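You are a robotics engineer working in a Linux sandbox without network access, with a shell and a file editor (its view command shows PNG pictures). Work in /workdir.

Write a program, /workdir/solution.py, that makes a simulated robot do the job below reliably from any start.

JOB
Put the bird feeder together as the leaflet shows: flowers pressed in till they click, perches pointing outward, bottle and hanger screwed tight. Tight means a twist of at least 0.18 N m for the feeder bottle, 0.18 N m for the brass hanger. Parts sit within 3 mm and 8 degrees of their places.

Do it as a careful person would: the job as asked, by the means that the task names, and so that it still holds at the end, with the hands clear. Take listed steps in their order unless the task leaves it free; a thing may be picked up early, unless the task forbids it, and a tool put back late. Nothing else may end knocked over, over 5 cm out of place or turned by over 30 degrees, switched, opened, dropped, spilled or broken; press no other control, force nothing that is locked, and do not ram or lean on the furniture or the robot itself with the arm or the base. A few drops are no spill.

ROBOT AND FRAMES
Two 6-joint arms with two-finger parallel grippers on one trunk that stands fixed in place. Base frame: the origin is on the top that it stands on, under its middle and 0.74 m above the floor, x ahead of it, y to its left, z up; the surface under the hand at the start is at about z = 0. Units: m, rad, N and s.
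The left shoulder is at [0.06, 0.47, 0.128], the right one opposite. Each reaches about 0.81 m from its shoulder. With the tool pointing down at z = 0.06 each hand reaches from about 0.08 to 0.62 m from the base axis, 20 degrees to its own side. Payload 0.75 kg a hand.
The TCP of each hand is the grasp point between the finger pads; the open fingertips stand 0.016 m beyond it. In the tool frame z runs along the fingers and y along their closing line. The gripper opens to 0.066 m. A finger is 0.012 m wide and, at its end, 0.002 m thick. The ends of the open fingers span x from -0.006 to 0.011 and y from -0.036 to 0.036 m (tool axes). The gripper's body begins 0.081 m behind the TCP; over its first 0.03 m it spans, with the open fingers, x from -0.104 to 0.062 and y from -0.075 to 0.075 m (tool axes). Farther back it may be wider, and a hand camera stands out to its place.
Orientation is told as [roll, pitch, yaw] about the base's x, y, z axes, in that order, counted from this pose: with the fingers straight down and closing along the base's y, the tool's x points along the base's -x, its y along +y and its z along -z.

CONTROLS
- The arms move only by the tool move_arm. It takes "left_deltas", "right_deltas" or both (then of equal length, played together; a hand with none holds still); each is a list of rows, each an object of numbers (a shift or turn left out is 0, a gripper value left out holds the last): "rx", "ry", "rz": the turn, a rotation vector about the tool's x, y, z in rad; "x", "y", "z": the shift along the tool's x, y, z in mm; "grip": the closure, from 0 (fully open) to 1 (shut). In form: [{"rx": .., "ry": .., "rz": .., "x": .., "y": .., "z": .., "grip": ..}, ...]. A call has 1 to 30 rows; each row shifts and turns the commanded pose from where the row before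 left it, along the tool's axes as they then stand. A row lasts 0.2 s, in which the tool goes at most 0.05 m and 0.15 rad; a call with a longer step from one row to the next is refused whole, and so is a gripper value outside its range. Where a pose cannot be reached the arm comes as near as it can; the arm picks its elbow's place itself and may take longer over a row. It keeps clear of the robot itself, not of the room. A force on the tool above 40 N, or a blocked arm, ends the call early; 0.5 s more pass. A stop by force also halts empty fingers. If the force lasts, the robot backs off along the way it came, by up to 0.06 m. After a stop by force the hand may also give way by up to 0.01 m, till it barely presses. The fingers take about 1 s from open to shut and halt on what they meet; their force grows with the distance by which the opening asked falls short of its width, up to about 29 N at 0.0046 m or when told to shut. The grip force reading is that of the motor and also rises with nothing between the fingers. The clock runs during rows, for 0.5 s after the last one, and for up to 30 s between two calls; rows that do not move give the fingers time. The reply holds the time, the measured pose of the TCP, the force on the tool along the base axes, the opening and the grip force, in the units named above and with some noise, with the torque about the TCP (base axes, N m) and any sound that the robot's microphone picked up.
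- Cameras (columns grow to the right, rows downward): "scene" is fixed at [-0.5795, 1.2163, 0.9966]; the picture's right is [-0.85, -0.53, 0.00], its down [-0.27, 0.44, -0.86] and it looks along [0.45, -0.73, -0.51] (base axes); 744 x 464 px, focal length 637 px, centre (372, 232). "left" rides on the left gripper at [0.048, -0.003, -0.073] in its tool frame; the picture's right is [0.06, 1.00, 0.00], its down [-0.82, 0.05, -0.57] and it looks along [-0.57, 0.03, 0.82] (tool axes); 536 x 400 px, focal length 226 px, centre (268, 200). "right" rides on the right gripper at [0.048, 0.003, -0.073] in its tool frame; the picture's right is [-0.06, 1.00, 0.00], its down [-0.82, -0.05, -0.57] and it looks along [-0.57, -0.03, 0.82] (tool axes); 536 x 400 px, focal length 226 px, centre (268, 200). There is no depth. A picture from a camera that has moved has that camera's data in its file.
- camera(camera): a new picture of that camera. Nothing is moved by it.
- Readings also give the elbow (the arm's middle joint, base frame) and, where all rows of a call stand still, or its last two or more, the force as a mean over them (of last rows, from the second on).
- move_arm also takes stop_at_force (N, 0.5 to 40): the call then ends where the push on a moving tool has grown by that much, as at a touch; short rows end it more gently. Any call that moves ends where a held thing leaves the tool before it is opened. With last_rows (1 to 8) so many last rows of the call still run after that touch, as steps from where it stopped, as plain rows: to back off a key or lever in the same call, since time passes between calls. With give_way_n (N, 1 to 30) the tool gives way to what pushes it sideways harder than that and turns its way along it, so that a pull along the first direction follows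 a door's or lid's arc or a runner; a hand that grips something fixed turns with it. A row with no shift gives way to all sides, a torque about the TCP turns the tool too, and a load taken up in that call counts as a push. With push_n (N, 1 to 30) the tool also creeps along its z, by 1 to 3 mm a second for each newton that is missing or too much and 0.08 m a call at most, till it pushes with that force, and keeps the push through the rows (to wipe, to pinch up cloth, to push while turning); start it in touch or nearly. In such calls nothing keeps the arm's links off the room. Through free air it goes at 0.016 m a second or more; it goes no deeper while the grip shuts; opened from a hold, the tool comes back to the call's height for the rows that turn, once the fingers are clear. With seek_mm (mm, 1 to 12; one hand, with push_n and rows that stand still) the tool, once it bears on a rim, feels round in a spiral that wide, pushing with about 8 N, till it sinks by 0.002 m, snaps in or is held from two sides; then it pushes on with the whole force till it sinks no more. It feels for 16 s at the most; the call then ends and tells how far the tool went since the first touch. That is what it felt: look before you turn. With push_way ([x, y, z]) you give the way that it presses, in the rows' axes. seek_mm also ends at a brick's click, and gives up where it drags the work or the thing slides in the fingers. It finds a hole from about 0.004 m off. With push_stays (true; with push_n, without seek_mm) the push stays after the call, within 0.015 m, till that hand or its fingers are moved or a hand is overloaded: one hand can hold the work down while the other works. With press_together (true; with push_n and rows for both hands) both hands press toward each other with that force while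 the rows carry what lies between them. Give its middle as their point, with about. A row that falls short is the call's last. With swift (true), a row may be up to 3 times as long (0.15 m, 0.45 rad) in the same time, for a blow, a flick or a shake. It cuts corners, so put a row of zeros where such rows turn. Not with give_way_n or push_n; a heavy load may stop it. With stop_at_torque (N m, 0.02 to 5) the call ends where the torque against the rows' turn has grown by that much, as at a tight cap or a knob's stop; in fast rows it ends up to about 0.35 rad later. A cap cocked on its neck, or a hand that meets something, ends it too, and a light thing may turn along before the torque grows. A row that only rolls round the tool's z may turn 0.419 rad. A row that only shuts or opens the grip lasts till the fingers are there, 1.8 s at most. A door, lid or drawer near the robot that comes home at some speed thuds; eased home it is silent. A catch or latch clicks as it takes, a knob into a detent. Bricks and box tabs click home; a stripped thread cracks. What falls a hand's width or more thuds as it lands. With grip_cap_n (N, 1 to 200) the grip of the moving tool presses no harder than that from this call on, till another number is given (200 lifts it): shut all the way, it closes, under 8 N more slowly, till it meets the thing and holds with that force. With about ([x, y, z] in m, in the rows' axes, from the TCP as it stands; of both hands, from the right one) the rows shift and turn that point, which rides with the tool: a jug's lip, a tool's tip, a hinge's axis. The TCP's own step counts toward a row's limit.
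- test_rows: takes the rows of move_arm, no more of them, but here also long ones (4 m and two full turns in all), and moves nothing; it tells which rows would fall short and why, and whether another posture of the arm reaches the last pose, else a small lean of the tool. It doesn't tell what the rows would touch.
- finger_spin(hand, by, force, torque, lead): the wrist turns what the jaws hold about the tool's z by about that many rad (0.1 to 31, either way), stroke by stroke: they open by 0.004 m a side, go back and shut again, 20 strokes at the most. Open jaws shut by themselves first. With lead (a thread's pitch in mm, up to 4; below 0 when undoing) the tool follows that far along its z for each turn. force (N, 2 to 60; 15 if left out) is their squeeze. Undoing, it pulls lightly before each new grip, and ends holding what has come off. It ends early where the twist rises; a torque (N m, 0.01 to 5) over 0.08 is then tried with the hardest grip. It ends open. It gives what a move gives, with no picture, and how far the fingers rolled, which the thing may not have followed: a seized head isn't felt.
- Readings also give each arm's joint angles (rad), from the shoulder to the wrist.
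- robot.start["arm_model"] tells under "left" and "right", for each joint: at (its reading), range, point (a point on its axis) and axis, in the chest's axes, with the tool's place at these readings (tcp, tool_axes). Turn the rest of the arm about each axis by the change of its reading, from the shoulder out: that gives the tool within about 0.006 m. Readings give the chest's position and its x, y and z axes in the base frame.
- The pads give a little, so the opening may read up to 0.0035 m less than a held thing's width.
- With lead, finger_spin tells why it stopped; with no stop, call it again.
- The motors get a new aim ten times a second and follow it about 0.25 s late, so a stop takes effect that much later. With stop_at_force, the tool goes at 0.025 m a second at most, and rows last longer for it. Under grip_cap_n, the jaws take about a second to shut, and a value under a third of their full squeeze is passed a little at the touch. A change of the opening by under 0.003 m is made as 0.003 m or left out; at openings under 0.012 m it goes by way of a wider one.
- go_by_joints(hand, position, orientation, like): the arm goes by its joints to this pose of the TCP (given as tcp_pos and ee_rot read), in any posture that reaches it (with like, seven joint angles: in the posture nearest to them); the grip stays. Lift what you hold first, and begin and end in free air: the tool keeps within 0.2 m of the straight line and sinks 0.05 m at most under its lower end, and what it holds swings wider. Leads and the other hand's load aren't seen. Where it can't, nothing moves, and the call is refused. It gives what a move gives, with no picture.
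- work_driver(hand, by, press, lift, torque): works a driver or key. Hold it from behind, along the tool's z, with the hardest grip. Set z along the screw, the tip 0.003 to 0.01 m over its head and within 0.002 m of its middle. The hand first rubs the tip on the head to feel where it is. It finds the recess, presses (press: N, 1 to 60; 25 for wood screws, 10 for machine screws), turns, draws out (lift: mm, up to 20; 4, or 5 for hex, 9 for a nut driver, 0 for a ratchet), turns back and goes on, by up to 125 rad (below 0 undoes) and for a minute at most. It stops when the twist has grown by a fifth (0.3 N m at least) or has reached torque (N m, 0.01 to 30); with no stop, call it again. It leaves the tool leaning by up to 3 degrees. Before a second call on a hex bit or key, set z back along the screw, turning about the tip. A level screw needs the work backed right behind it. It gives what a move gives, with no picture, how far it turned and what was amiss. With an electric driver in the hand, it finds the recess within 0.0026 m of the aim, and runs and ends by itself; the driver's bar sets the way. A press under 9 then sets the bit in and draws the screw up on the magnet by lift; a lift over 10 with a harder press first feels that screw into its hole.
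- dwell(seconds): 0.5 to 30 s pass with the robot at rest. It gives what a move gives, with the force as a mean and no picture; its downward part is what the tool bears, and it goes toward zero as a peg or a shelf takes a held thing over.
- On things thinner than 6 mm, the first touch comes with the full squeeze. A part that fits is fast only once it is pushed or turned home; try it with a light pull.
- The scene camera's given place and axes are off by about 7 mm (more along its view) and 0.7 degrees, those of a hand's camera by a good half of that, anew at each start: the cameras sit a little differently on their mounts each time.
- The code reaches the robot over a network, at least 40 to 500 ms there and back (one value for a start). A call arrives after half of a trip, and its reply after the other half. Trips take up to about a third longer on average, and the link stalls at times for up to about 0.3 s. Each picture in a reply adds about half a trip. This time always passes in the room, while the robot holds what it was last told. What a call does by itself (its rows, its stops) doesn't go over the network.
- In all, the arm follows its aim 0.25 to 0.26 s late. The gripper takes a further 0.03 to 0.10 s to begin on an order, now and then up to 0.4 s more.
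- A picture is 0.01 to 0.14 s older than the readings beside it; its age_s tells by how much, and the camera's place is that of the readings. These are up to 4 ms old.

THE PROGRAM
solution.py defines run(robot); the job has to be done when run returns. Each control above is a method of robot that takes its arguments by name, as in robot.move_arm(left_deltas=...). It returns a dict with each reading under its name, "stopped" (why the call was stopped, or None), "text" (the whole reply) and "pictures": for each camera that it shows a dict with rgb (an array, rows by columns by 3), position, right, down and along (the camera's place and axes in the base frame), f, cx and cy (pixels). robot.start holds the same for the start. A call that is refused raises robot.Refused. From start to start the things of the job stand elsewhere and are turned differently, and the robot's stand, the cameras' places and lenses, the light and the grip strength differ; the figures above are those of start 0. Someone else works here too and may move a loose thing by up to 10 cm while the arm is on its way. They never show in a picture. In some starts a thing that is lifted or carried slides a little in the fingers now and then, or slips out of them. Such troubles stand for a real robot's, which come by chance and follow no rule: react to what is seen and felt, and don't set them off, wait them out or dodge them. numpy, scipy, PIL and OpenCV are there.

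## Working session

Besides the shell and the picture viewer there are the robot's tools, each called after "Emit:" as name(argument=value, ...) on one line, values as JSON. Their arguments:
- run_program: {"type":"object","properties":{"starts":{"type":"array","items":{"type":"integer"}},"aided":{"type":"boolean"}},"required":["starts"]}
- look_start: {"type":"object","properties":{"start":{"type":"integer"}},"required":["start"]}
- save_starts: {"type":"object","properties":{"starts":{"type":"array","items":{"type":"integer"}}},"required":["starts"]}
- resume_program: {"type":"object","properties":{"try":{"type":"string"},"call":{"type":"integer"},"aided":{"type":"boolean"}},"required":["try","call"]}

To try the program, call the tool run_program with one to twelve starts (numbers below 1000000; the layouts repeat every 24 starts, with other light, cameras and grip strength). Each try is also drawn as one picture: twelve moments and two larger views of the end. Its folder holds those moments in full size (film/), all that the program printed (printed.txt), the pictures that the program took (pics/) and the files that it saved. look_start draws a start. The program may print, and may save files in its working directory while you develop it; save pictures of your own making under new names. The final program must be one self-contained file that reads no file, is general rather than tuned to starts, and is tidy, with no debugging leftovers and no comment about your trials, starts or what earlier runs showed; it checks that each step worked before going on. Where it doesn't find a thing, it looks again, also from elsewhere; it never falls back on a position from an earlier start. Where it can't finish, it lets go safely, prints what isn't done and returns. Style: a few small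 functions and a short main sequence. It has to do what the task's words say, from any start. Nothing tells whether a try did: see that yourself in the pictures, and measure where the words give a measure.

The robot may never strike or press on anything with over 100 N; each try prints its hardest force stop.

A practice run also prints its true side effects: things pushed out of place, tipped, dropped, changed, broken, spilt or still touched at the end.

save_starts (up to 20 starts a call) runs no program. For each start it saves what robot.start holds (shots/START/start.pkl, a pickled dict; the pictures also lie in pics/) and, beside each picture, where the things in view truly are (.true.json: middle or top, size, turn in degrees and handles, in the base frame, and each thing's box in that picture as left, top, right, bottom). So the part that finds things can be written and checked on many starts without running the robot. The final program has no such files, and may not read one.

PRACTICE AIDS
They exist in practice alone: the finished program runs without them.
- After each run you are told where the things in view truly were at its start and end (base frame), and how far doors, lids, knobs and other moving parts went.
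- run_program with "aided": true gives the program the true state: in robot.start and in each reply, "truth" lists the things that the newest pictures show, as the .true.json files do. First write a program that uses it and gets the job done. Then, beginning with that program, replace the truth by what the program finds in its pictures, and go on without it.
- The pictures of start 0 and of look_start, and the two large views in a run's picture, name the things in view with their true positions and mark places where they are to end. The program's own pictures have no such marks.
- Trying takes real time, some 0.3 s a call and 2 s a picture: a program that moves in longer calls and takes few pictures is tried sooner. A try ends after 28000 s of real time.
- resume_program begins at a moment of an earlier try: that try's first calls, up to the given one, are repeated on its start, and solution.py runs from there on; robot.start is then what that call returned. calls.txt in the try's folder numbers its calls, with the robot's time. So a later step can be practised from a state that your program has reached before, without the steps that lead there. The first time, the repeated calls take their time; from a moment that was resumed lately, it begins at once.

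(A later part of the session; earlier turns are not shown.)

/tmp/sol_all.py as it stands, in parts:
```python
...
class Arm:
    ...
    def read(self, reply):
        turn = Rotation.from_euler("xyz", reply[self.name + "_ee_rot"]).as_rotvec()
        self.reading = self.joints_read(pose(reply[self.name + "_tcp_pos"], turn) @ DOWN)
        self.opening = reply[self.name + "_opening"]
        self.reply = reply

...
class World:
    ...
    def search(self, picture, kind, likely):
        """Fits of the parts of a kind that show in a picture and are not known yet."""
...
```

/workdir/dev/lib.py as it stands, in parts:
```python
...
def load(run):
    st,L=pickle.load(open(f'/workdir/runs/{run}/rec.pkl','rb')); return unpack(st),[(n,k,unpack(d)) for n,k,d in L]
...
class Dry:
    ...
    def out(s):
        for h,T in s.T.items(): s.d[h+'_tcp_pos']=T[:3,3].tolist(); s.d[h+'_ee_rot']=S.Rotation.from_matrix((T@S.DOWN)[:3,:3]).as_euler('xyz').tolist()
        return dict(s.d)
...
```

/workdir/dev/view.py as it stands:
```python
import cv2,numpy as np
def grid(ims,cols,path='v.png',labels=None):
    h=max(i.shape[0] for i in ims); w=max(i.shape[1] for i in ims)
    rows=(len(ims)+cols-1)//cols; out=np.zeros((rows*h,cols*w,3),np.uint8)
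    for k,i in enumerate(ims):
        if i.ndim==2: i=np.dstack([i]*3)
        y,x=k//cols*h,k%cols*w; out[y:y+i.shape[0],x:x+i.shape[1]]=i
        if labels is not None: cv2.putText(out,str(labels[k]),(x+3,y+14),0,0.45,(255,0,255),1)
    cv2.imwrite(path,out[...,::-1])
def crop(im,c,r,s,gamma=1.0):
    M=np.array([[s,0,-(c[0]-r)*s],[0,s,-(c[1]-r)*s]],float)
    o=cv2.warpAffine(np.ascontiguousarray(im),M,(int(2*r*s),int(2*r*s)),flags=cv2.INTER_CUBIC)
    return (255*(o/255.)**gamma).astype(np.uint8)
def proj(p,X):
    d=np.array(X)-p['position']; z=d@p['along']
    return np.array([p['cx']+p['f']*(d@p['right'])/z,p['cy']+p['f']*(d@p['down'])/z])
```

```bash
cd /workdir; sed -n 385,495p runs/031_start125/calls.txt | grep -i camera | cut -c1-100 | head -50; cat src/c_vision.py
```

```text
385 745.0 s camera
388 748.5 s camera
391 760.5 s camera
393 764.9 s camera
# ---------------------------------------------------------------- pictures

# Each colour is judged from log(red / green), log(blue / green) and brightness,
# after the picture is balanced so that the table top has a fixed colour.
TABLE = np.array([130, 162, 126], np.float32)
COLOURS = {
    "table": lambda r, b, v: ramp(abs(r + 0.21), 0.14, 0.08) * ramp(abs(b + 0.24), 0.14, 0.08),
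    "red": lambda r, b, v: ramp(r, 0.2, 0.5) * ramp(b, -0.5, -0.3),
    "yellow": lambda r, b, v: (ramp(b + np.maximum(r, 0) - ramp(v, 1.1, 1.3) * ramp(r, 0, -0.08) / 6,
                                    -0.42, -0.7) * ramp(r, 0.7, 0.5) * ramp(r, -0.3, -0.15)),
    "maroon": lambda r, b, v: ramp(r, 0.25, 0.5) * ramp(b, -0.9, -0.4),
    "brass": lambda r, b, v: with_glints(ramp(b, -0.4, -0.7) * ramp(r, -0.2, 0),
                                         ramp(r, -0.17, -0.08) * ramp(v, 0.7, 0.9)),
    "black": lambda r, b, v: np.maximum(
        ramp(v, 0.75, 0.5) * ramp(r - 0.35 * v, -0.36, -0.24) * ramp(r, 0.45, 0.25) * ramp(b, -0.4, -0.2),
        0.7 * sheen(r, b, v)),
    "white": lambda r, b, v: ramp(v, 0.3, 0.5) * ramp(r + b, -0.35, -0.15) * ramp(r, 0.3, 0.15),
    "green": lambda r, b, v: ramp(r, -0.28, -0.45),
    "wood": lambda r, b, v: (ramp(r, -0.08, 0.1) * ramp(r, 0.6, 0.45) * ramp(b, -0.95, -0.7)
                             * ramp(b, -0.1, -0.2)),
    "dark": lambda r, b, v: ramp(v, 0.75, 0.25),
    "brightness": lambda r, b, v: v,
    "bottle": lambda r, b, v: np.maximum(ramp(b, -0.2, -0.09) * ramp(v, 0.45, 0.65),
                                         ramp(r, -0.15, -0.03) * ramp(b, -0.4, -0.25)),
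}


def sheen(r, b, v):
    """Glossy black shows grey where it mirrors the light, and dark green where it mirrors the table."""
    grey = ramp(v, 1.1, 0.95) * ramp(np.hypot(r + 0.02, b + 0.03), 0.14, 0.08)
    return np.maximum(grey, ramp(v, 0.26, 0.18) * ramp(r, 0.3, 0.1))


def with_glints(metal, pale):
    """A metal's colour, with the narrow pale streaks that lie next to it."""
    streaks = cv2.morphologyEx(pale * (1 - metal), cv2.MORPH_TOPHAT, np.ones((13, 13)))
    return metal + streaks * cv2.dilate(metal, np.ones((11, 11)))


def camera_pose(data):
    axes = Rotation.from_matrix(np.c_[data["right"], data["down"], data["along"]])
    return pose(data["position"], axes.as_rotvec())


def sample(image, pixels):
    pixels = pixels.astype(np.float32)
    return cv2.remap(image, pixels[..., 0], pixels[..., 1], cv2.INTER_LINEAR,
                     borderMode=cv2.BORDER_REPLICATE)


class Tones:
    def __init__(self, rgb, balance):
        self.rgb, self.balance = rgb, balance


@functools.lru_cache(16)
def colour_map(tones, name):
    r, g, b = cv2.split(cv2.GaussianBlur(np.float32(tones.rgb), (0, 0), 0.7) * tones.balance + 6)
    return COLOURS[name](np.log(r / g), np.log(b / g), np.maximum(np.maximum(r, g), b) / 168)


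class Picture:
    """A hand camera's picture, with a mask of what must not be looked at."""

    def __init__(self, arm, data):
        self.arm, self.f = arm, data["f"]
        self.middle = np.array([data["cx"], data["cy"]]) - 0.5
        self.reading = arm.joints_read(camera_pose(data) @ inv(arm.given_mount))
        self.opening = arm.opening
        self.rgb = np.ascontiguousarray(data["rgb"], np.uint8)
        self.size = self.rgb.shape[:2]
        some = self.rgb[::4, ::4].reshape(-1, 3)
        r, g, b = some.T
        top = some[(g > 1.08 * r) & (g > 1.03 * b) & (r > 0.6 * g) & (g > 60)]
        if len(top) > 300:
            arm.balance = np.float32(TABLE / np.median(top, axis=0))
        self.colour = functools.partial(colour_map, Tones(self.rgb, arm.balance))
        self.place()

    def place(self):
        """Work out the camera's pose with the arm's present calibration."""
        self.tool = self.arm.forward(self.reading + self.arm.offset)
        self.eye = self.tool @ self.arm.mount
        self.view = inv(self.eye)
        self.hidden = np.ones(self.size, np.uint8)
        self.hidden[2:-2, 2:-2] = 0
        fingers = finger(1, self.opening) + finger(-1, self.opening)
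        self.hidden = self.without([(fingers, self.tool)]).hidden

    def project(self, points, T=np.eye(4)):
        p = apply(self.view @ T, points)
        return p[..., :2] / np.maximum(p[..., 2:], 0.001) * self.f + self.middle, p[..., 2]

    def on_level(self, pixel, height):
        ray = self.eye[:3, :3] @ np.r_[(pixel - self.middle) / self.f, 1]
        return self.eye[:3, 3] + ray * (height - self.eye[2, 3]) / min(ray[2], -0.01)

    def silhouette(self, pieces, T):
        mask = np.zeros(self.size, np.uint8)
        for piece in pieces:
            pixels, depth = self.project(piece, T)
            if depth.min() > 0.005:
                hull = cv2.convexHull((16 * pixels).astype(np.int32))
                cv2.fillConvexPoly(mask, hull, 1, shift=4)
        return mask

    def without(self, bodies):
        """The same picture with some (pieces, pose) bodies masked out."""
        other = copy.copy(self)
        for pieces, T in bodies:
            other.hidden = other.hidden | cv2.dilate(self.silhouette(pieces, T), np.ones((5, 5)))
        return other

    def rim(self, corners, T):
        """Points along a convex figure's outline, and their outward normals in the picture."""
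        pixels, depth = self.project(corners, T)
        if depth.min() < 0.01:
            return np.zeros((0, 3)), np.zeros((0, 2))
        i = cv2.convexHull(pixels.astype(np.float32), returnPoints=False).ravel()
        j = np.roll(i, -1)
        sides = pixels[j] - pixels[i]
        lengths = norm(sides, axis=1) + 1e-9
        ends = np.cumsum(lengths)
        n = int(np.clip(ends[-1] / 2.5, 4, 400))
        along = (np.arange(n) + 0.5) * ends[-1] / n
        k = np.searchsorted(ends, along)
        i, j, t = i[k], j[k], 1 - (ends[k] - along) / lengths[k]
        t = t * depth[i] / (t * depth[i] + (1 - t) * depth[j])
        return (corners[i] + t[:, None] * (corners[j] - corners[i]),
                sides[k, ::-1] * (1, -1) / lengths[k, None])

    def shows(self, pixels):
        return sample(self.hidden, pixels[:, None])[:, 0] == 0

    def expected_edges(self, kind, T):
        """The outline and the marks of a part, as (colour, points, normals)."""
        points, normals = map(np.vstack, zip(*[self.rim(piece, T) for piece in kind.pieces]))
        if len(points):
            beside = self.project(points, T)[0] + 2 * normals
            free = sample(self.silhouette(kind.pieces, T), beside[:, None])[:, 0] == 0
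            yield kind.colour, points[free], normals[free]
        eye = apply(inv(T), self.eye[:3, 3])
        for colour, corners in kind.marks:
            sight = eye - corners.mean(0)
            if sight[2] > 0.35 * norm(sight):
                yield (colour, *self.rim(corners, T))

    def find_edges(self, colour, pixels, normals, reach):
        """Where a colour ends along each normal, and how clearly."""
        steps = np.arange(-reach - 2, reach + 2.1)
        c = sample(self.colour(colour), pixels[:, None] + steps[:, None] * normals[:, None])
        fall = (c[:, :-4] + c[:, 1:-3] - c[:, 3:-1] - c[:, 4:]) / 2
        best = np.argmax(fall * (1 - 0.4 * (steps[2:-2] / reach) ** 2), axis=1)
        edges = pixels + steps[best + 2, None] * normals
        for _ in range(2):
            across = np.arange(-2.25, 2.3, 0.5)[:, None] * normals[:, None]
            c = sample(self.rgb, edges[:, None] + across).astype(float)
            inner, outer = c[:, :2].mean(1, keepdims=True), c[:, -2:].mean(1, keepdims=True)
            share = ((c - outer) * (inner - outer)).sum(2) / (((inner - outer) ** 2).sum(2) + 1)
            edges = edges + (np.clip(share, 0, 1).sum(1, keepdims=True) / 2 - 2.5) * normals
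        clear = ramp(fall[np.arange(len(best)), best], 0.15, 0.5)
        return edges, clear * self.shows(edges + 2 * normals)

    def match(self, kind, T, reach):
        """Points on a part's edges, their normals, where they show and how clearly."""
        found = [(np.zeros((0, 3)), np.zeros((0, 2)), np.zeros((0, 2)), np.zeros(0))]
        for colour, points, normals in self.expected_edges(kind, T):
            pixels = self.project(points, T)[0]
            seen = self.shows(pixels + 2 * normals) if len(points) else np.zeros(0, bool)
            if seen.any():
                found.append((apply(T, points[seen]), normals[seen],
                              *self.find_edges(colour, pixels[seen], normals[seen], reach)))
        return found


class Fit:
    """A part's pose fitted to the edges in a picture.

    The pose may leave its first guess by about `spread` (shifts, then turns) in `frame`.
    `riders` are (kind, pose on the part) of other parts on top of it, lowest first; they hide
    some of its edges, and those that sit on it without play add their own.
    """

    def __init__(self, picture, kind, guess, spread, reach=8, frame=None, riders=()):
        frame = pose(apply(guess, kind.centre)) if frame is None else frame
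        local, spread, change = inv(frame) @ guess, np.array(spread), np.zeros(6)
        self.picture, self.T = picture, guess
        layers = []
        for rider, seat in riders[::-1]:
            layers += [(picture, rider, seat)] if rider.firm else []
            picture = picture.without([(rider.pieces, guess @ seat)])
        layers.append((picture, kind, np.eye(4)))
        for reach in [r for r in (24, 18, 12, 8, 5, 3, 3, 3) if r <= reach]:
            found = [edges for layer, each, seat in layers
                     for edges in layer.match(each, self.T @ seat, reach)]
            points, normals, edges, clear = map(np.concatenate, zip(*found))
            points = apply(inv(self.T), points)
            for _ in range(3):
                pixels, depth = picture.project(points, self.T)
                error = ((edges - pixels) * normals).sum(1)
                slope = np.c_[picture.f * normals, -((pixels - picture.middle) * normals).sum(1)]
                slope = slope / depth[:, None] @ (picture.view @ frame)[:3, :3]
                lever = apply(inv(frame) @ self.T, points) - change[:3]
                J = np.c_[slope, np.cross(lever, slope)]
                tolerance = np.maximum(max(reach / 2.5, 1.2), 0.5 * MM * picture.f / depth)
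                weight = clear / (1 + (error / tolerance) ** 2) ** 2
                self.information = J.T @ (J * weight[:, None])
                stiff = reach / spread ** 2
                change += np.linalg.solve(self.information + np.diag(stiff),
                                          J.T @ (weight * error) - stiff * change)
                self.T = frame @ pose(change[:3], change[3:]) @ local
        self.support = weight.sum()
        self.quality = self.support / (len(weight) + 5)
```

```bash
cd /workdir; for s in 129 131; do echo == $s; awk '/CHECKPOINT hanger0/{f=1} f' runs/031_start$s/out.txt | grep -v "stroke\|regrip\| dish \[" | cut -c1-170; done; echo; grep -h "borne\|first turn" runs/031_start*/out.txt runs/029_start*/out.txt runs/027_start*/out.txt | awk '{ if ($0 ~ / (19|20|21)[0-9]\.[0-9]* *\]/) print}' | cut -c1-110 | paste - - | cut -c1-230
```

```text
== 129
#593 CHECKPOINT hanger0 593
#597 plan hanger [ 185.96 -205.61    8.21] 109 right tilts 44 37 None [120.46   0.54   6.14]
#605 pick hanger right miss [-0.35  0.47 -1.12] q 0.75 open 0.0248 32.5
#605 close 0 0
#609 held hanger [-1.02 -0.05 -0.75] [0.06 0.19 0.38] q 0.5 75 78 open 0.0248
#611 put [-0.77 -0.62 -0.7 ] [1.4, -0.3, 0.2]
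#616 plan hanger [123.25   0.99  22.27] 1 left tilts 1 1 6 [300.95  91.35 183.95]
#623 pick hanger left miss [ 0.06 -0.4  -0.98] q 0.58 open 0.0248 33.4
#623 close 0 0
#626 held hanger [ 0.66  0.26 -9.67] [ -0.87 -23.68  -2.15] q 0.55 33 65 open 0.0248
#629 lined [-0.06 -0.16  1.45]
#629 SETBACK the thread of the hanger does not take
#631 held hanger [5.31 0.17 1.88] [ 0.11 12.71 -1.08] q 0.69 57 84 open 0.0248
#633 put [-3.76 -3.33  8.51] [-0.2, 3.2, 6.5]
#641 plan hanger [124.17  -2.76  22.22] 1 left tilts 1 1 8 [300.51  92.88 183.48]
#649 pick hanger left miss [ 0.26  0.77 -0.93] q 0.6 open 0.0248 33.0
#649 close 0 0
#652 held hanger [ 0.04  0.73 -1.24] [ 0.19 -0.11  3.43] q 0.37 41 46 open 0.0248
#654 lined [ 0.01 -0.36 -0.05]
#662 lower [-1.03  0.4   3.57] [9.9, -17.5, 15.2] 0
#663 borne [299.96  92.44 202.84] q5 -2.803 F [-3.5, 4.2, 7.6] twist 0.02 open 0.0248 33.4 brace [0.2, 0.7, -0.5]
#665 first turn [299.65  92.35 201.23] q5 2.795 F [-5.2, 3.2, 5.4] twist 0.081 open 0.0246 33.0 brace [-0.4, 0.8, 0.4]
#666 held hanger [-0.22  0.15 -0.79] [ 0.14 -0.14 -2.83] q 0.37 45 41 open 0.0246
#666 over [-0.57  0.82  3.09] [-0.06  0.23 41.89]
#670 in place hanger [-0.3   0.66 -1.  ] [-0.93 -0.92  2.24] 0.52 53 colour 0.83 dish 0.65
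#731 in place perch [0.23 0.12 0.17] [-0.29 -0.01  0.16] 0.52 34 colour 0.85 dish 0.84
#731 in place perch [-0.05  0.44 -0.39] [-0.28  0.2   0.15] 0.65 36 colour 0.57 dish 0.84
#731 in place perch [-0.11 -0.14 -0.59] [-0.1   0.45  2.2 ] 0.69 50 colour 0.66 dish 0.84
#731 in place perch [-0.16  0.24 -0.56] [-0.18  0.04  0.74] 0.51 32 colour 0.72 dish 0.84
== 131
#553 CHECKPOINT hanger0 553
#557 plan hanger [ 153.63 -199.34    8.08] 109 right tilts 34 47 None [  90.54 -100.46    6.14]
#565 pick hanger right miss [-0.18 -0.32 -0.42] q 0.69 open 0.0249 33.1
#565 close 0 0
#569 held hanger [ 0.95 -0.46 -0.77] [0.07 0.33 0.19] q 0.6 128 138 open 0.0249
#571 put [ 2.12 -0.91 -0.16] [-0.2, 0.3, -0.7]
#577 plan hanger [ 87.28 -99.53  22.21] 2 left tilts 2 0 8 [201.05  47.57 185.13]
#586 pick hanger left miss [-0.83 -0.4  -0.29] q 0.62 open 0.0248 33.4
#586 close 0 0
#590 held hanger [ 0.07 -0.46 -0.8 ] [-0.45 -0.   -2.27] q 0.33 39 36 open 0.0245
#594 lined [0.38 0.12 0.35]
#601 lower [1.08 0.86 7.25] [5.5, -14.9, 14.3] 0
#602 borne [201.22  47.67 207.57] q5 -2.69 F [-3.9, 8.5, 5.6] twist -0.005 open 0.0245 33.5 brace [1.1, -0.1, -0.1]
#604 first turn [201.39  47.18 203.19] q5 2.79 F [0.3, 0.4, 11.0] twist 0.072 open 0.0232 32.9 brace [0.8, 0.7, 0.2]
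#605 held hanger [ 0.73 -0.47 -2.52] [  0.73 -22.    22.78] q 0.68 22 72 open 0.0232
#605 over [-2.77  1.1   6.82] [-7.19 20.96 23.13]
#608 SETBACK the thread of the hanger does not take
#611 held hanger [-0.65 -0.04  1.09] [-0.27  0.08  1.18] q 0.6 61 66 open 0.0232
#613 put [ 35.15 -16.64   4.6 ] [6.3, -28.0, 12.3]
#655 dragged hanger [ 89.17 -59.68  62.26] [-0.02 -0.06  0.  ] right
#655 SETBACK there is no way to move the hanger
#674 dragged hanger [ 85.54 -62.99  61.79] [0.06 0.   0.  ] left
#674 SETBACK there is no way to move the hanger
#680 plan hanger [126.6  -49.67   9.06] 108 right tilts 42 44 None [ 105.46 -104.46    6.14]
#688 pick hanger right miss [ 1.25 -0.13 -0.66] q 0.48 open 0.0242 33.0
#688 close 0 0
#692 held hanger [ 1.35 -0.42 -1.81] [-5.91  2.43  2.6 ] q 0.64 84 128 open 0.0239
#694 put [-1.67 -0.28  0.02] [3.6, 4.8, 1.9]
#700 plan hanger [ 112.21 -106.38   22.25] 2 right tilts 2 0 None [ 115. -110.    0.]
#706 pick hanger right miss [ 0.32  0.63 -0.91] q 0.61 open 0.0248 33.4
#706 close 0 0
#710 held hanger [ 1.28 -0.43 -1.45] [-1.08 -0.75  1.89] q 0.49 56 63 open 0.0244
#712 put [ 0.89 -1.28 -0.09] [-1.7, -5.2, -0.7]
#718 plan hanger [ 115.61 -107.7    22.11] 1 right tilts 54 27 None [ 120.46 -119.46    6.14]
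#728 pick hanger right miss [ 0.73  1.06 -0.74] q 0.51 open 0.0249 32.6
#728 close 0 0
#732 held hanger [ 3.47 -0.65  2.46] [-0.   -0.38 -0.5 ] q 0.61 96 96 open 0.0249
#734 put [-0.93 -0.62 -1.18] [2.6, -0.5, 0.8]
#740 plan hanger [ 121.15 -121.8    22.56] 0 right tilts 55 55 None [430. 115.   0.]
#748 pick hanger right miss [-0.1  -1.48 -0.15] q 0.64 open 0.0249 33.0
#748 close 0 0
#751 held hanger [-0.25 -0.47  0.26] [-0.02  0.05  0.34] q 0.71 116 116 open 0.0249
#753 put [ 0.62  0.47 -0.13] [-0.7, -0.1, 0.4]
#758 plan hanger [430.64 113.21  22.31] 2 left tilts 2 0 9 [200.79  47.77 184.47]
#766 pick hanger left miss [-0.32 -0.5  -0.43] q 0.56 open 0.0248 32.9
#766 close 0 0
#771 held hanger [ 0.05  0.09 -1.04] [ 0.06 -0.13 -1.96] q 0.39 51 54 open 0.0248
#772 lined [ 0.38  0.28 -0.86]
#779 lower [0.76 0.71 7.12] [5.9, -11.9, 16.0] 0
#780 borne [202.3   47.75 204.45] q5 -2.69 F [-0.6, 2.4, 9.4] twist 0.006 open 0.0248 32.7 brace [0.2, 0.3, -0.3]
#782 first turn [202.34  46.46 202.89] q5 2.794 F [4.8, -11.1, 19.4] twist 0.095 open 0.0248 33.1 brace [0.0, -0.2, -0.4]
#783 held hanger [-0.18 -0.03 -0.32] [-0.47 -0.29  0.  ] q 0.46 57 58 open 0.0248
#783 over [-0.74  0.39  3.33] [-0.64  0.16 46.78]
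#787 in place hanger [-0.13  0.64 -1.17] [-1.11  0.62 -1.27] 0.51 58 colour 0.84 dish 0.67
#844 in place perch [-0.    0.18 -0.06] [0.07 0.4  0.21] 0.6 43 colour 0.78 dish 0.81
#844 in place perch [0.08 0.09 0.05] [-0.12  0.2  -0.95] 0.59 34 colour 0.63 dish 0.81
#844 in place perch [ 0.11 -0.17 -0.82] [ 0.01  0.61 -0.99] 0.67 46 colour 0.72 dish 0.81
#844 in place perch [ 0.08 -0.08 -0.26] [0.06 0.31 0.93] 0.58 34 colour 0.57 dish 0.81

#599 borne [231.57 -11.41 202.07] q5 -2.737 F [-4.5, -9.4, 2.9] twist -0.035 open 0.025 27.0 brace [0.0, -0.4,	#601 first turn [232.58 -10.82 200.73] q5 2.796 F [-3.4, -7.2, 4.3] twist 0.06 open 0.025 26.9 brace [-0.7, 0.
#667 borne [247.06 -16.97 209.03] q5 -2.808 F [-4.0, -7.3, 2.6] twist -0.03 open 0.025 20.7 brace [0.2, 0.6, 1	#669 first turn [247.34 -15.77 203.77] q5 2.791 F [9.3, 20.5, 17.7] twist 0.032 open 0.025 21.0 brace [-0.3, -
#597 borne [224.78  -8.72 204.36] q5 -2.787 F [-4.1, -14.1, 6.0] twist 0.012 open 0.0248 30.9 brace [0.7, -0.2	#599 first turn [225.48  -8.72 202.37] q5 2.791 F [3.9, 9.7, 18.9] twist 0.073 open 0.0248 31.0 brace [-0.9, -
#650 borne [227.34 -58.05 203.78] q5 -2.721 F [-1.2, -3.3, 10.2] twist 0.003 open 0.0248 28.8 brace [-0.1, 0.6	#652 first turn [228.93 -58.46 200.97] q5 2.798 F [1.2, -0.7, 11.8] twist 0.047 open 0.0248 28.8 brace [0.1, 0
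#626 borne [228.61 -16.   202.74] q5 -2.823 F [-2.1, -3.0, 6.2] twist 0.042 open 0.0249 29.5 brace [-0.1, 0.2,	#628 first turn [228.91 -15.8  201.03] q5 2.797 F [-4.7, -12.9, 1.1] twist 0.058 open 0.0249 28.2 brace [0.5, 
#1298 borne [234.58  52.45 207.19] q5 -2.844 F [0.1, -0.2, 12.8] twist 0.016 open 0.0248 30.7 brace [0.1, 0.1,	#1300 first turn [234.17  52.25 202.38] q5 2.792 F [-2.7, 8.2, 2.6] twist 0.098 open 0.0248 29.9 brace [0.6, 0
#580 borne [228.62 -17.15 204.29] q5 -2.65 F [-0.2, 3.8, 13.0] twist 0.007 open 0.025 33.1 brace [-0.2, -0.1, 	#582 first turn [229.53 -17.08 201.88] q5 2.79 F [1.4, 3.7, 13.1] twist 0.074 open 0.0248 32.1 brace [-0.9, 0.
#669 borne [227.17 -21.45 203.44] q5 -2.768 F [2.9, 8.3, 17.9] twist -0.039 open 0.0249 32.0 brace [-1.2, -0.1	#671 first turn [228.26 -21.46 201.46] q5 2.79 F [7.9, 14.2, 22.8] twist 0.033 open 0.0246 32.5 brace [0.1, -0
#604 borne [222.76 -11.02 207.64] q5 -2.698 F [-1.4, -0.5, 13.6] twist -0.032 open 0.0249 33.0 brace [-0.2, -1	#606 first turn [220.65 -10.62 203.13] q5 2.804 F [-2.8, -4.4, 9.3] twist 0.062 open 0.0249 32.9 brace [0.1, -
#663 borne [299.96  92.44 202.84] q5 -2.803 F [-3.5, 4.2, 7.6] twist 0.02 open 0.0248 33.4 brace [0.2, 0.7, -0	#665 first turn [299.65  92.35 201.23] q5 2.795 F [-5.2, 3.2, 5.4] twist 0.081 open 0.0246 33.0 brace [-0.4, 0
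#642 borne [231.97  -9.46 210.44] q5 -2.669 F [-6.4, -16.1, 2.1] twist -0.05 open 0.0248 32.1 brace [-0.3, 0.8	#644 first turn [230.57  -7.95 204.  ] q5 2.793 F [-8.4, -18.8, -2.9] twist 0.076 open 0.0248 32.2 brace [-0.1
#602 borne [201.22  47.67 207.57] q5 -2.69 F [-3.9, 8.5, 5.6] twist -0.005 open 0.0245 33.5 brace [1.1, -0.1, 	#604 first turn [201.39  47.18 203.19] q5 2.79 F [0.3, 0.4, 11.0] twist 0.072 open 0.0232 32.9 brace [0.8, 0.7
#780 borne [202.3   47.75 204.45] q5 -2.69 F [-0.6, 2.4, 9.4] twist 0.006 open 0.0248 32.7 brace [0.2, 0.3, -0	#782 first turn [202.34  46.46 202.89] q5 2.794 F [4.8, -11.1, 19.4] twist 0.095 open 0.0248 33.1 brace [0.0, 
#681 borne [267.03  16.96 207.08] q5 -2.812 F [-0.6, 3.5, 11.6] twist 0.0 open 0.0249 32.6 brace [0.0, 1.4, -2	#683 first turn [268.43  16.68 202.5 ] q5 2.794 F [2.3, -5.9, 14.8] twist 0.051 open 0.0232 32.5 brace [0.8, 1
#724 borne [267.63  17.56 206.69] q5 -2.854 F [2.8, -3.0, 13.5] twist -0.01 open 0.0249 33.1 brace [-0.5, 0.3,	#726 first turn [268.22  17.68 201.81] q5 2.792 F [3.1, -8.9, 15.3] twist 0.069 open 0.0249 32.9 brace [-0.2, 
#713 borne [259.24 -35.92 207.11] q5 -2.85 F [1.1, 0.7, 13.4] twist 0.021 open 0.0251 22.6 brace [0.4, 0.0, 0.	#715 first turn [258.45 -36.57 199.37] q5 2.798 F [-6.9, -18.0, -3.6] twist 0.069 open 0.0232 22.9 brace [0.8,
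#610 borne [224.76  45.18 203.7 ] q5 -2.829 F [0.4, -0.1, 9.7] twist 0.007 open 0.0248 32.9 brace [1.5, -0.4, 	#612 first turn [224.56  45.38 202.4 ] q5 2.803 F [-8.1, 17.4, -2.3] twist 0.077 open 0.0248 33.3 brace [0.3, 
#596 borne [233.34 -12.85 206.8 ] q5 -2.837 F [-3.1, -6.3, 4.8] twist -0.023 open 0.0248 32.8 brace [-0.4, -0.	#598 first turn [233.55 -12.54 205.2 ] q5 2.789 F [1.3, 2.9, 11.7] twist 0.08 open 0.0248 32.6 brace [-0.1, -1
#639 borne [244.   -20.74 204.99] q5 -2.769 F [0.7, 6.1, 13.0] twist -0.059 open 0.0251 27.0 brace [0.5, 0.6, 	#641 first turn [244.38 -20.64 202.94] q5 2.79 F [-2.1, -4.7, 5.1] twist 0.042 open 0.0248 26.8 brace [0.4, -0
#664 borne [317.43 -62.86 204.82] q5 -2.876 F [-7.5, -12.3, 3.3] twist 0.06 open 0.0248 26.0 brace [0.8, -0.7,	#666 first turn [318.26 -63.55 202.67] q5 2.793 F [-7.0, -12.5, 2.1] twist 0.045 open 0.0248 26.0 brace [-0.2,
#681 borne [229.07 -48.83 202.9 ] q5 -2.782 F [1.6, 2.5, 15.6] twist -0.002 open 0.0248 32.9 brace [1.1, -0.9,	#683 first turn [229.17 -48.93 200.74] q5 2.787 F [0.7, 2.1, 12.6] twist 0.097 open 0.0248 33.5 brace [0.2, -0
#999 borne [219.36 -21.55 204.54] q5 -2.684 F [-2.0, -4.7, 11.0] twist -0.036 open 0.0248 33.2 brace [0.1, 0.6	#1001 first turn [220.55 -21.84 203.39] q5 2.793 F [-2.8, -9.8, 6.8] twist 0.017 open 0.0248 32.7 brace [0.7, 
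#576 borne [290.91  46.88 207.29] q5 -2.74 F [-8.5, 14.7, 2.7] twist -0.004 open 0.0248 33.1 brace [1.9, -0.4,	#578 first turn [291.31  47.2  200.98] q5 2.793 F [3.9, -8.3, 17.2] twist 0.076 open 0.0248 33.2 brace [1.4, 0
#679 borne [294.09  56.53 202.37] q5 -2.837 F [2.2, -3.9, 11.5] twist -0.025 open 0.0248 33.7 brace [0.5, -0.3	#681 first turn [293.61  56.03 200.26] q5 2.799 F [-2.4, 0.9, 8.6] twist 0.068 open 0.0248 33.2 brace [0.3, 0.
#657 borne [221.57 -15.7  202.88] q5 -2.755 F [-2.6, -5.7, 6.4] twist -0.002 open 0.0249 33.5 brace [0.4, 0.1,	#659 first turn [221.77 -15.8  200.96] q5 2.791 F [-4.3, -9.1, 2.1] twist 0.06 open 0.0249 32.5 brace [-0.8, 0
#667 borne [233.97  60.07 204.37] q5 -2.871 F [-3.7, 7.9, 5.3] twist -0.035 open 0.0251 30.9 brace [2.1, -1.0,	#669 first turn [234.06  60.06 202.48] q5 2.796 F [2.0, -5.9, 14.3] twist 0.057 open 0.0251 30.8 brace [0.8, -
#634 borne [224.57 -16.77 204.52] q5 -2.649 F [-0.1, 5.6, 13.5] twist -0.019 open 0.025 32.7 brace [0.6, -0.6,	#636 first turn [226.3  -17.18 201.84] q5 2.796 F [0.3, 2.1, 10.3] twist 0.102 open 0.0248 33.3 brace [0.3, 0.
#639 borne [221.92 -18.95 201.91] q5 -2.772 F [6.0, 18.0, 21.9] twist -0.062 open 0.0248 25.0 brace [-0.1, 0.3	#641 first turn [223.53 -21.25 200.5 ] q5 2.788 F [-3.1, -11.1, 3.8] twist 0.067 open 0.0248 24.9 brace [0.5, 
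#622 borne [304.63  88.47 206.9 ] q5 -2.79 F [-1.2, 0.6, 12.4] twist 0.002 open 0.025 33.3 brace [1.1, 0.4, 0.	#624 first turn [301.07  89.13 200.77] q5 2.796 F [-2.2, -1.1, 10.3] twist 0.049 open 0.025 33.3 brace [0.0, 0
#612 borne [214.25 -10.49 206.82] q5 -2.851 F [2.4, 4.3, 14.0] twist -0.054 open 0.0248 32.7 brace [-0.6, -0.1	#614 first turn [215.35 -10.8  201.6 ] q5 2.801 F [-3.2, -11.4, 0.0] twist 0.086 open 0.0248 33.3 brace [0.5, 
#596 borne [202.98  58.38 205.22] q5 -2.747 F [-3.4, 7.6, 7.1] twist -0.025 open 0.025 23.6 brace [1.4, -0.8, 	#598 first turn [200.71  56.73 203.55] q5 2.795 F [0.6, -3.9, 14.5] twist 0.1 open 0.025 23.3 brace [1.7, 1.4,
#679 borne [225.01  -4.05 202.27] q5 -2.777 F [2.2, 6.2, 17.0] twist -0.027 open 0.0248 33.3 brace [1.2, 0.0, 	#681 first turn [226.6   -4.86 200.72] q5 2.792 F [5.5, 15.7, 21.6] twist 0.073 open 0.0248 33.0 brace [-0.1, 
#688 borne [246.58 -27.82 203.52] q5 -2.752 F [-6.6, -15.0, -0.4] twist 0.019 open 0.0248 32.7 brace [1.4, -0.	#690 first turn [248.42 -28.51 202.07] q5 2.793 F [7.1, 14.1, 22.0] twist 0.068 open 0.0248 33.7 brace [0.2, -
#770 borne [225.07 -12.1  202.49] q5 -2.829 F [-3.6, -12.8, 1.8] twist 0.058 open 0.0248 27.0 brace [0.1, -0.2	#772 first turn [228.25 -12.9  200.37] q5 2.79 F [6.5, 12.0, 18.8] twist 0.066 open 0.0248 27.2 brace [0.6, 0.
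#642 borne [230.32 -59.34 203.95] q5 -2.75 F [-0.9, -4.0, 8.9] twist -0.019 open 0.0248 33.2 brace [0.4, 1.7, 	#644 first turn [230.42 -59.8  202.01] q5 2.788 F [4.4, 6.2, 17.2] twist 0.026 open 0.0248 32.8 brace [0.5, 0.
```

```bash
cd /workdir; grep -c "STOP" runs/02[79]*/out.txt runs/031*/out.txt | grep -v ":0"; grep -h "STOP" runs/02[79]*/out.txt runs/031*/out.txt | cut -c1-150
```

```text
runs/027_start103/out.txt:1
runs/027_start97/out.txt:1
runs/027_start98/out.txt:2
runs/029_start109/out.txt:1
runs/029_start116/out.txt:1
runs/029_start117/out.txt:2
runs/031_start122/out.txt:1
runs/031_start125/out.txt:3
#637 STOP move_arm stopped in row 8 (right hand): the force on the tool passed its limit at 40 N (the readings are from after the stop); the commanded
#142 STOP move_arm stopped in row 4 (left hand): the force on the tool passed its limit at 40 N (the readings are from after the stop); the commanded 
#192 STOP move_arm stopped in row 5 (left hand): the force on the tool passed its limit at 40 N (the readings are from after the stop); the commanded 
#345 STOP move_arm stopped in row 5 (left hand): the force on the tool passed its limit at 40 N (the readings are from after the stop); the commanded 
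#719 STOP move_arm stopped in row 8 (right hand): the force on the tool passed its limit at 60 N (the readings are from after the stop); the commanded
#482 STOP move_arm stopped in row 5 (left hand): the held thing left the tool; the commanded pose is now the measured one
#369 STOP move_arm stopped in row 7 (left hand): the force on the tool passed its limit at 40 N (the readings are from after the stop); the commanded 
#370 STOP move_arm stopped in row 15 (left hand): the force on the tool passed its limit at 42 N (the readings are from after the stop); the commanded
#398 STOP move_arm stopped in row 8 (left hand): the held thing left the tool; the commanded pose is now the measured one
#283 STOP move_arm stopped in row 7 (left hand): the force on the tool passed its limit at 40 N (the readings are from after the stop); the commanded 
#285 STOP move_arm stopped in row 3 (left hand): the force on the tool passed its limit at 40 N (the readings are from after the stop); the commanded 
#287 STOP move_arm stopped in row 3 (left hand): the force on the tool passed its limit at 40 N (the readings are from after the stop); the commanded 
```

```bash
cd /workdir/dev; cat > t42.py <<'E'
from lib import *
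import re
for r in sorted(glob.glob('/workdir/runs/02[79]_*')+glob.glob('/workdir/runs/031_*')):
    L=open(r+'/out.txt').read().split('\n')
    st,R=pickle.load(open(r+'/rec.pkl','rb'))
    def z(n):
        name,k,d=R[n-1]; h='left' if 'left_deltas' in k else 'right'; return np.array(d[h+'_tcp_pos'])*1000
    for i,l in enumerate(L):
        if ' borne ' in l:
            nb=int(l.split()[0][1:]); lo=[x for x in L[:i] if ' lower ' in x][-1]; nl=int(lo.split()[0][1:])
            v=np.array(re.search(r'\[(.*?)\]',lo).group(1).split(),float)
            ft=[x for x in L[i:] if 'first turn' in x][0]; nf=int(ft.split()[0][1:])
            ov=[x for x in L[i:] if ' over ' in x][0]
            if z(nb)[2]<170 and sys.argv[1]=='h' or z(nb)[2]>170 and sys.argv[1]=='b': continue
            print(r[-12:],nb,'lower',v,'borne h %.1f'%(v[2]+z(nb)[2]-z(nl)[2]),'sunk %.1f'%(z(nb)[2]-z(nf)[2]),ov[5:70])
    if sys.argv[1]=='h':
      for l in L:
        if 'STOP' in l and 'force' in l:
            n=int(l.split()[0][1:]); name,k,d=R[n-1]; h='left' if 'left hand' in l else 'right'
            print('    STOP',r[-12:],n,h,d[h+'_tcp_pos'],d[h+'_joint angles'],d[h+'_ft_force'])
E
python t42.py h; python t42.py b
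```

```text
027_start100 657 lower [ 0.95 -0.32  7.57] borne h 4.3 sunk 1.9 over [ 0.63 -0.32  3.19] [ 0.42 -0.76 43.22]
027_start101 667 lower [0.49 0.   8.43] borne h 4.1 sunk 1.9 over [-0.97 -0.39  3.72] [ 0.08  0.98 34.3 ]
027_start102 634 lower [-0.14  0.57  6.42] borne h 3.3 sunk 2.6 over [ 0.72 -0.35  2.61] [-0.14 -0.21 53.83]
    STOP 027_start103 637 right [0.5228, -0.2511, 0.1365] [0.442, 0.824, 0.0, 0.606, 0.002, 1.943, -0.119] [-3.3, -1.1, -1.4]
027_start104 639 lower [0.11 0.5  7.56] borne h 3.5 sunk 1.4 over [1.33 1.1  5.6 ] [-2.45  5.47 43.71]
027_start105 622 lower [1.36 1.29 8.02] borne h 7.8 sunk 6.2 over [-0.83 -1.89  2.67] [ 0.16 -0.04 40.95]
027_start106 612 lower [ 0.92 -0.05  8.74] borne h 7.7 sunk 5.2 over [-0.54  0.4   3.28] [ 0.14 -0.78 36.81]
027_start107 596 lower [-0.01  0.35  7.26] borne h 3.1 sunk 1.5 over [-0.58 -0.39  3.2 ] [ 0.05  0.6  44.19]
/027_start96 679 lower [ 0.35 -0.26  3.8 ] borne h 3.7 sunk 1.6 over [ 0.28 -0.22  3.52] [ 0.86 -0.28 41.42]
/027_start97 688 lower [-0.72  0.27  6.97] borne h 3.7 sunk 1.3 over [0.1  0.49 3.03] [ 0.72 -0.63 40.68]
    STOP /027_start97 142 left [0.2263, -0.0016, 0.0613] [1.222, 0.635, 0.0, 1.183, 0.026, 1.407, 0.302] [-0.9, 7.0, -1.7]
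/027_start98 770 lower [-0.42 -0.5   7.03] borne h 3.7 sunk 2.1 over [-0.43 -0.63  3.44] [ 0.31 -1.21 34.27]
    STOP /027_start98 192 left [0.2094, -0.0467, 0.0551] [1.237, 0.581, 0.0, 1.318, 0.164, 1.049, 2.478] [-3.1, 7.4, -1.8]
    STOP /027_start98 345 left [0.266, -0.0293, 0.056] [1.241, 0.595, 0.0, 1.293, -0.192, 1.073, -2.361] [-3.0, 9.5, -3.7]
/027_start99 642 lower [-1.05 -1.19  3.84] borne h 3.8 sunk 2.0 over [ 0.09 -0.47  2.69] [ 0.28  0.16 42.5 ]
029_start108 681 lower [-0.83 -0.43  8.72] borne h 8.6 sunk 4.6 over [-0.66 -1.22  3.62] [-0.26  0.15 38.8 ]
029_start108 724 lower [ 0.41 -0.66  8.47] borne h 8.0 sunk 4.9 over [1.28 0.14 3.03] [-0.08 -0.12 37.  ]
029_start109 713 lower [-1.35  0.05  8.36] borne h 7.8 sunk 7.7 over [ 0.84 -0.67  0.64] [ 0.16 -0.93 36.4 ]
    STOP 029_start109 719 right [0.4143, -0.4737, 0.1952] [0.051, -0.045, 0.0, 1.738, -0.11, 1.398, -2.672] [-12.2, -1.5, -8.9]
029_start110 610 lower [-0.14 -0.57  7.73] borne h 3.3 sunk 1.3 over [-1.61 -0.94  2.75] [ 0.26 -0.18 35.7 ]
029_start111 596 lower [-0.57  0.34  8.07] borne h 4.6 sunk 1.7 over [-0.62 -0.61  4.34] [-0.07  0.48 37.63]
029_start112 639 lower [-0.56 -0.03  8.84] borne h 4.3 sunk 2.0 over [ 0.79 -1.08  3.39] [ 0.14 -0.45 41.19]
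029_start115 664 lower [ 0.3  -0.94  4.01] borne h 4.0 sunk 2.1 over [-0.56  0.02  3.72] [ 0.32  0.11 37.39]
029_start116 681 lower [ 1.8  -0.11  3.35] borne h 3.3 sunk 2.1 over [ 0.52 -0.74  2.42] [-0.6  -0.48 40.31]
029_start117 999 lower [0.91 0.83 4.95] borne h 4.8 sunk 1.2  over [-0.27  0.79  4.27] [ 0.29 -0.4  45.87]
    STOP 029_start117 369 left [0.2786, 0.1238, 0.0529] [0.716, 0.576, 0.0, 1.532, 0.632, 1.55, 1.37] [-5.1, 3.8, 0.2]
    STOP 029_start117 370 left [0.279, 0.123, 0.0528] [0.714, 0.576, 0.0, 1.536, 0.639, 1.545, 1.358] [-6.1, 3.5, -0.3]
029_start118 576 lower [0.75 0.42 8.92] borne h 8.9 sunk 6.2 over [-1.19 -0.92  3.14] [ 0.06  0.53 40.82]
029_start119 679 lower [-0.04  0.14  8.13] borne h 3.5 sunk 2.1 over [-1.21 -0.91  2.98] [ 0.3   0.49 39.03]
031_start120 599 lower [-0.78 -0.29  7.93] borne h 3.6 sunk 1.4 over [ 0.47 -0.92  3.54] [ 0.32 -0.23 43.63]
031_start121 667 lower [-0.84 -0.07 15.6 ] borne h 8.5 sunk 5.1 over [1.29 0.2  3.93] [ 0.18 -0.76 40.47]
031_start122 597 lower [-1.02  0.19  4.22] borne h 3.9 sunk 2.0 over [-0.63  0.03  3.16] [ 0.21  0.15 40.77]
031_start123 650 lower [-0.76 -0.98  2.82] borne h 2.8 sunk 2.8 over [0.14 0.17 2.16] [ 0.35  0.12 44.01]
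031_start124 626 lower [0.49 0.12 8.02] borne h 4.0 sunk 1.7 over [ 1.25 -0.47  3.4 ] [-0.05  0.01 38.25]
031_start125 1298 lower [0.11 0.76 7.43] borne h 6.8 sunk 4.8  over [-1.21  0.1   2.71] [ 0.04 -0.12 38.81]
    STOP 031_start125 283 left [0.4499, -0.0661, 0.0931] [1.073, 0.958, 0.0, 0.602, -0.49, 1.182, -1.955] [-12.7, 25.3, -3.5]
    STOP 031_start125 285 left [0.4465, -0.0632, 0.1232] [1.07, 0.942, 0.0, 0.525, -0.452, 1.267, -1.948] [-16.2, 29.5, -5.2]
    STOP 031_start125 287 left [0.439, -0.0527, 0.1477] [1.066, 0.883, 0.0, 0.545, -0.422, 1.319, -1.864] [-15.0, 30.0, -8.0]
031_start126 580 lower [ 0.11 -0.67  4.57] borne h 4.5 sunk 2.3 over [ 0.28 -0.83  3.63] [ 0.08  0.56 49.26]
031_start127 669 lower [ 0.63 -0.93  3.41] borne h 3.2 sunk 2.1 over [ 0.21 -0.23  2.99] [ 0.67  0.03 43.91]
031_start128 604 lower [2.38 0.3  8.66] borne h 8.5 sunk 4.5 over [-0.92 -0.68  4.56] [-0.51 -0.56 46.07]
031_start129 663 lower [-1.03  0.4   3.57] borne h 3.4 sunk 1.6 over [-0.57  0.82  3.09] [-0.06  0.23 41.89]
031_start130 642 lower [-0.29  1.04 10.1 ] borne h 10.0 sunk 6.4 over [ 0.18 -1.25  4.48] [ 0.05 -0.64 49.87]
031_start131 602 lower [1.08 0.86 7.25] borne h 6.9 sunk 4.3 over [-2.77  1.1   6.82] [-7.19 20.96 23.13]
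031_start131 780 lower [0.76 0.71 7.12] borne h 3.9 sunk 1.5 over [-0.74  0.39  3.33] [-0.64  0.16 46.78]
027_start100 520 lower [-2.44  0.36  9.53] borne h 9.2 sunk 2.9 over [-0.94 -0.35  6.47] [-0.13  0.47 45.22]
027_start101 538 lower [-1.03  0.26  9.3 ] borne h 9.2 sunk 2.7 over [-1.03 -1.14  6.79] [-0.22  0.88 38.99]
027_start102 498 lower [-2.88 -0.2   9.93] borne h 9.6 sunk 3.5 over [-1.63 -0.37  6.89] [ 0.12  0.46 41.79]
027_start103 505 lower [-1.74  0.48  8.88] borne h 8.8 sunk 2.9 over [-0.91 -0.47  6.5 ] [-0.05  0.39 37.93]
027_start104 484 lower [-1.62 -0.19 10.18] borne h 9.8 sunk 3.9 over [-1.59 -0.71  6.67] [-0.23  0.41 40.31]
027_start105 493 lower [-0.97  0.32  9.12] borne h 9.0 sunk 2.4 over [-1.08 -0.98  7.14] [-0.28  0.41 45.55]
027_start106 483 lower [-0.35  0.11  9.35] borne h 8.9 sunk 2.9 over [-1.06 -0.74  6.55] [-0.31  0.73 40.16]
027_start107 463 lower [-0.7  -0.63  9.12] borne h 9.1 sunk 3.2 over [-0.69 -0.33  6.78] [-0.21  0.34 46.61]
/027_start96 537 lower [-0.74 -0.75  9.24] borne h 9.0 sunk 2.9 over [-0.9  -1.02  6.39] [-0.11  0.55 40.46]
/027_start97 490 lower [-0.6   0.17  9.12] borne h 9.0 sunk 2.9 over [-1.14 -0.47  6.88] [ 0.14  0.55 45.91]
/027_start98 637 lower [-3.43 -0.73 10.18] borne h 10.1 sunk 3.6 over [-0.81 -0.14  6.78] [-0.09  0.63 41.5 ]
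/027_start99 503 lower [-0.46  0.6   9.  ] borne h 8.9 sunk 2.8 over [-0.97  0.15  6.44] [-0.06  0.86 40.6 ]
029_start108 549 lower [-1.75 -0.37  9.53] borne h 9.2 sunk 2.8 over [-1.27 -1.64  6.36] [ 0.    0.52 44.44]
029_start109 581 lower [-0.93  0.37  9.92] borne h 9.9 sunk 3.2 over [-0.64 -0.71  6.87] [-0.66  0.89 38.41]
029_start110 475 lower [-1.31 -0.35  9.37] borne h 9.3 sunk 3.0 over [-0.58 -0.64  6.68] [-0.17  0.83 42.93]
029_start111 469 lower [-2.87  0.35  8.74] borne h 8.6 sunk 2.4 over [-0.76 -0.86  6.37] [-0.16  0.99 40.38]
029_start112 503 lower [-2.65 -0.72  8.31] borne h 8.1 sunk 3.9 over [-1.58 -0.89  5.95] [-0.5   0.66 39.39]
029_start115 532 lower [-0.62  0.08  9.5 ] borne h 9.5 sunk 3.1 over [-0.21  0.82  6.38] [-0.12  0.5  32.24]
029_start116 549 lower [-0.74  0.51  8.87] borne h 8.8 sunk 2.5 over [ 0.25 -0.02  6.43] [-0.15  0.34 41.18]
029_start117 858 lower [-0.24 -0.74  8.83] borne h 8.8 sunk 2.7 over [-1.82 -0.14  6.89] [-0.14  0.34 43.94]
029_start118 452 lower [0.11 0.97 9.59] borne h 9.6 sunk 2.5 over [-1.18 -0.69  6.95] [-0.14  0.66 39.82]
029_start119 526 lower [-0.48 -1.4   9.46] borne h 9.4 sunk 2.8 over [-0.73 -1.18  6.9 ] [-0.52  0.46 42.87]
031_start120 467 lower [-1.69 -0.87  9.05] borne h 8.8 sunk 2.8 over [-1.04 -1.05  6.66] [-0.39  0.42 41.41]
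031_start121 515 lower [-0.98 -0.41  9.35] borne h 9.2 sunk 3.9 over [-2.28 -1.35  6.09] [ 0.01  0.06 40.47]
031_start122 468 lower [-1.1   0.26  9.6 ] borne h 9.6 sunk 3.1 over [-1.04 -0.06  6.68] [ 0.31  0.58 41.21]
031_start123 519 lower [-1.04 -0.51  9.51] borne h 9.3 sunk 3.2 over [-0.39  0.29  6.49] [-0.07  0.86 41.57]
031_start124 492 lower [-0.38  0.02  9.39] borne h 9.4 sunk 3.5 over [-1.2  -0.66  7.07] [-0.38 -0.04 39.35]
031_start125 1162 lower [0.33 0.13 9.03] borne h 9.0 sunk 2.4  over [-0.42  0.05  6.48] [ 0.02  0.6  40.15]
031_start126 441 lower [-0.18  0.12  9.69] borne h 9.6 sunk 2.9 over [-2.17 -0.81  7.  ] [ 0.49  0.6  47.06]
031_start127 509 lower [-3.19  0.21  9.74] borne h 9.6 sunk 3.2 over [-1.04 -0.78  6.72] [ 0.12  0.65 41.56]
031_start128 447 lower [-0.5  -0.7   9.74] borne h 9.7 sunk 2.8 over [-1.42 -0.74  6.89] [-0.33  0.32 40.77]
031_start129 503 lower [-1.93  0.42  9.15] borne h 9.1 sunk 2.3 over [-0.67 -0.08  6.75] [-0.02  0.17 47.06]
031_start130 489 lower [ 0.24 -0.01  9.68] borne h 9.4 sunk 2.7 over [-0.22  0.65  6.7 ] [ 0.13  0.04 44.88]
031_start131 465 lower [-1.79 -0.66  9.35] borne h 9.2 sunk 2.6 over [-1.42 -0.68  6.85] [ 0.08  0.88 48.18]
```

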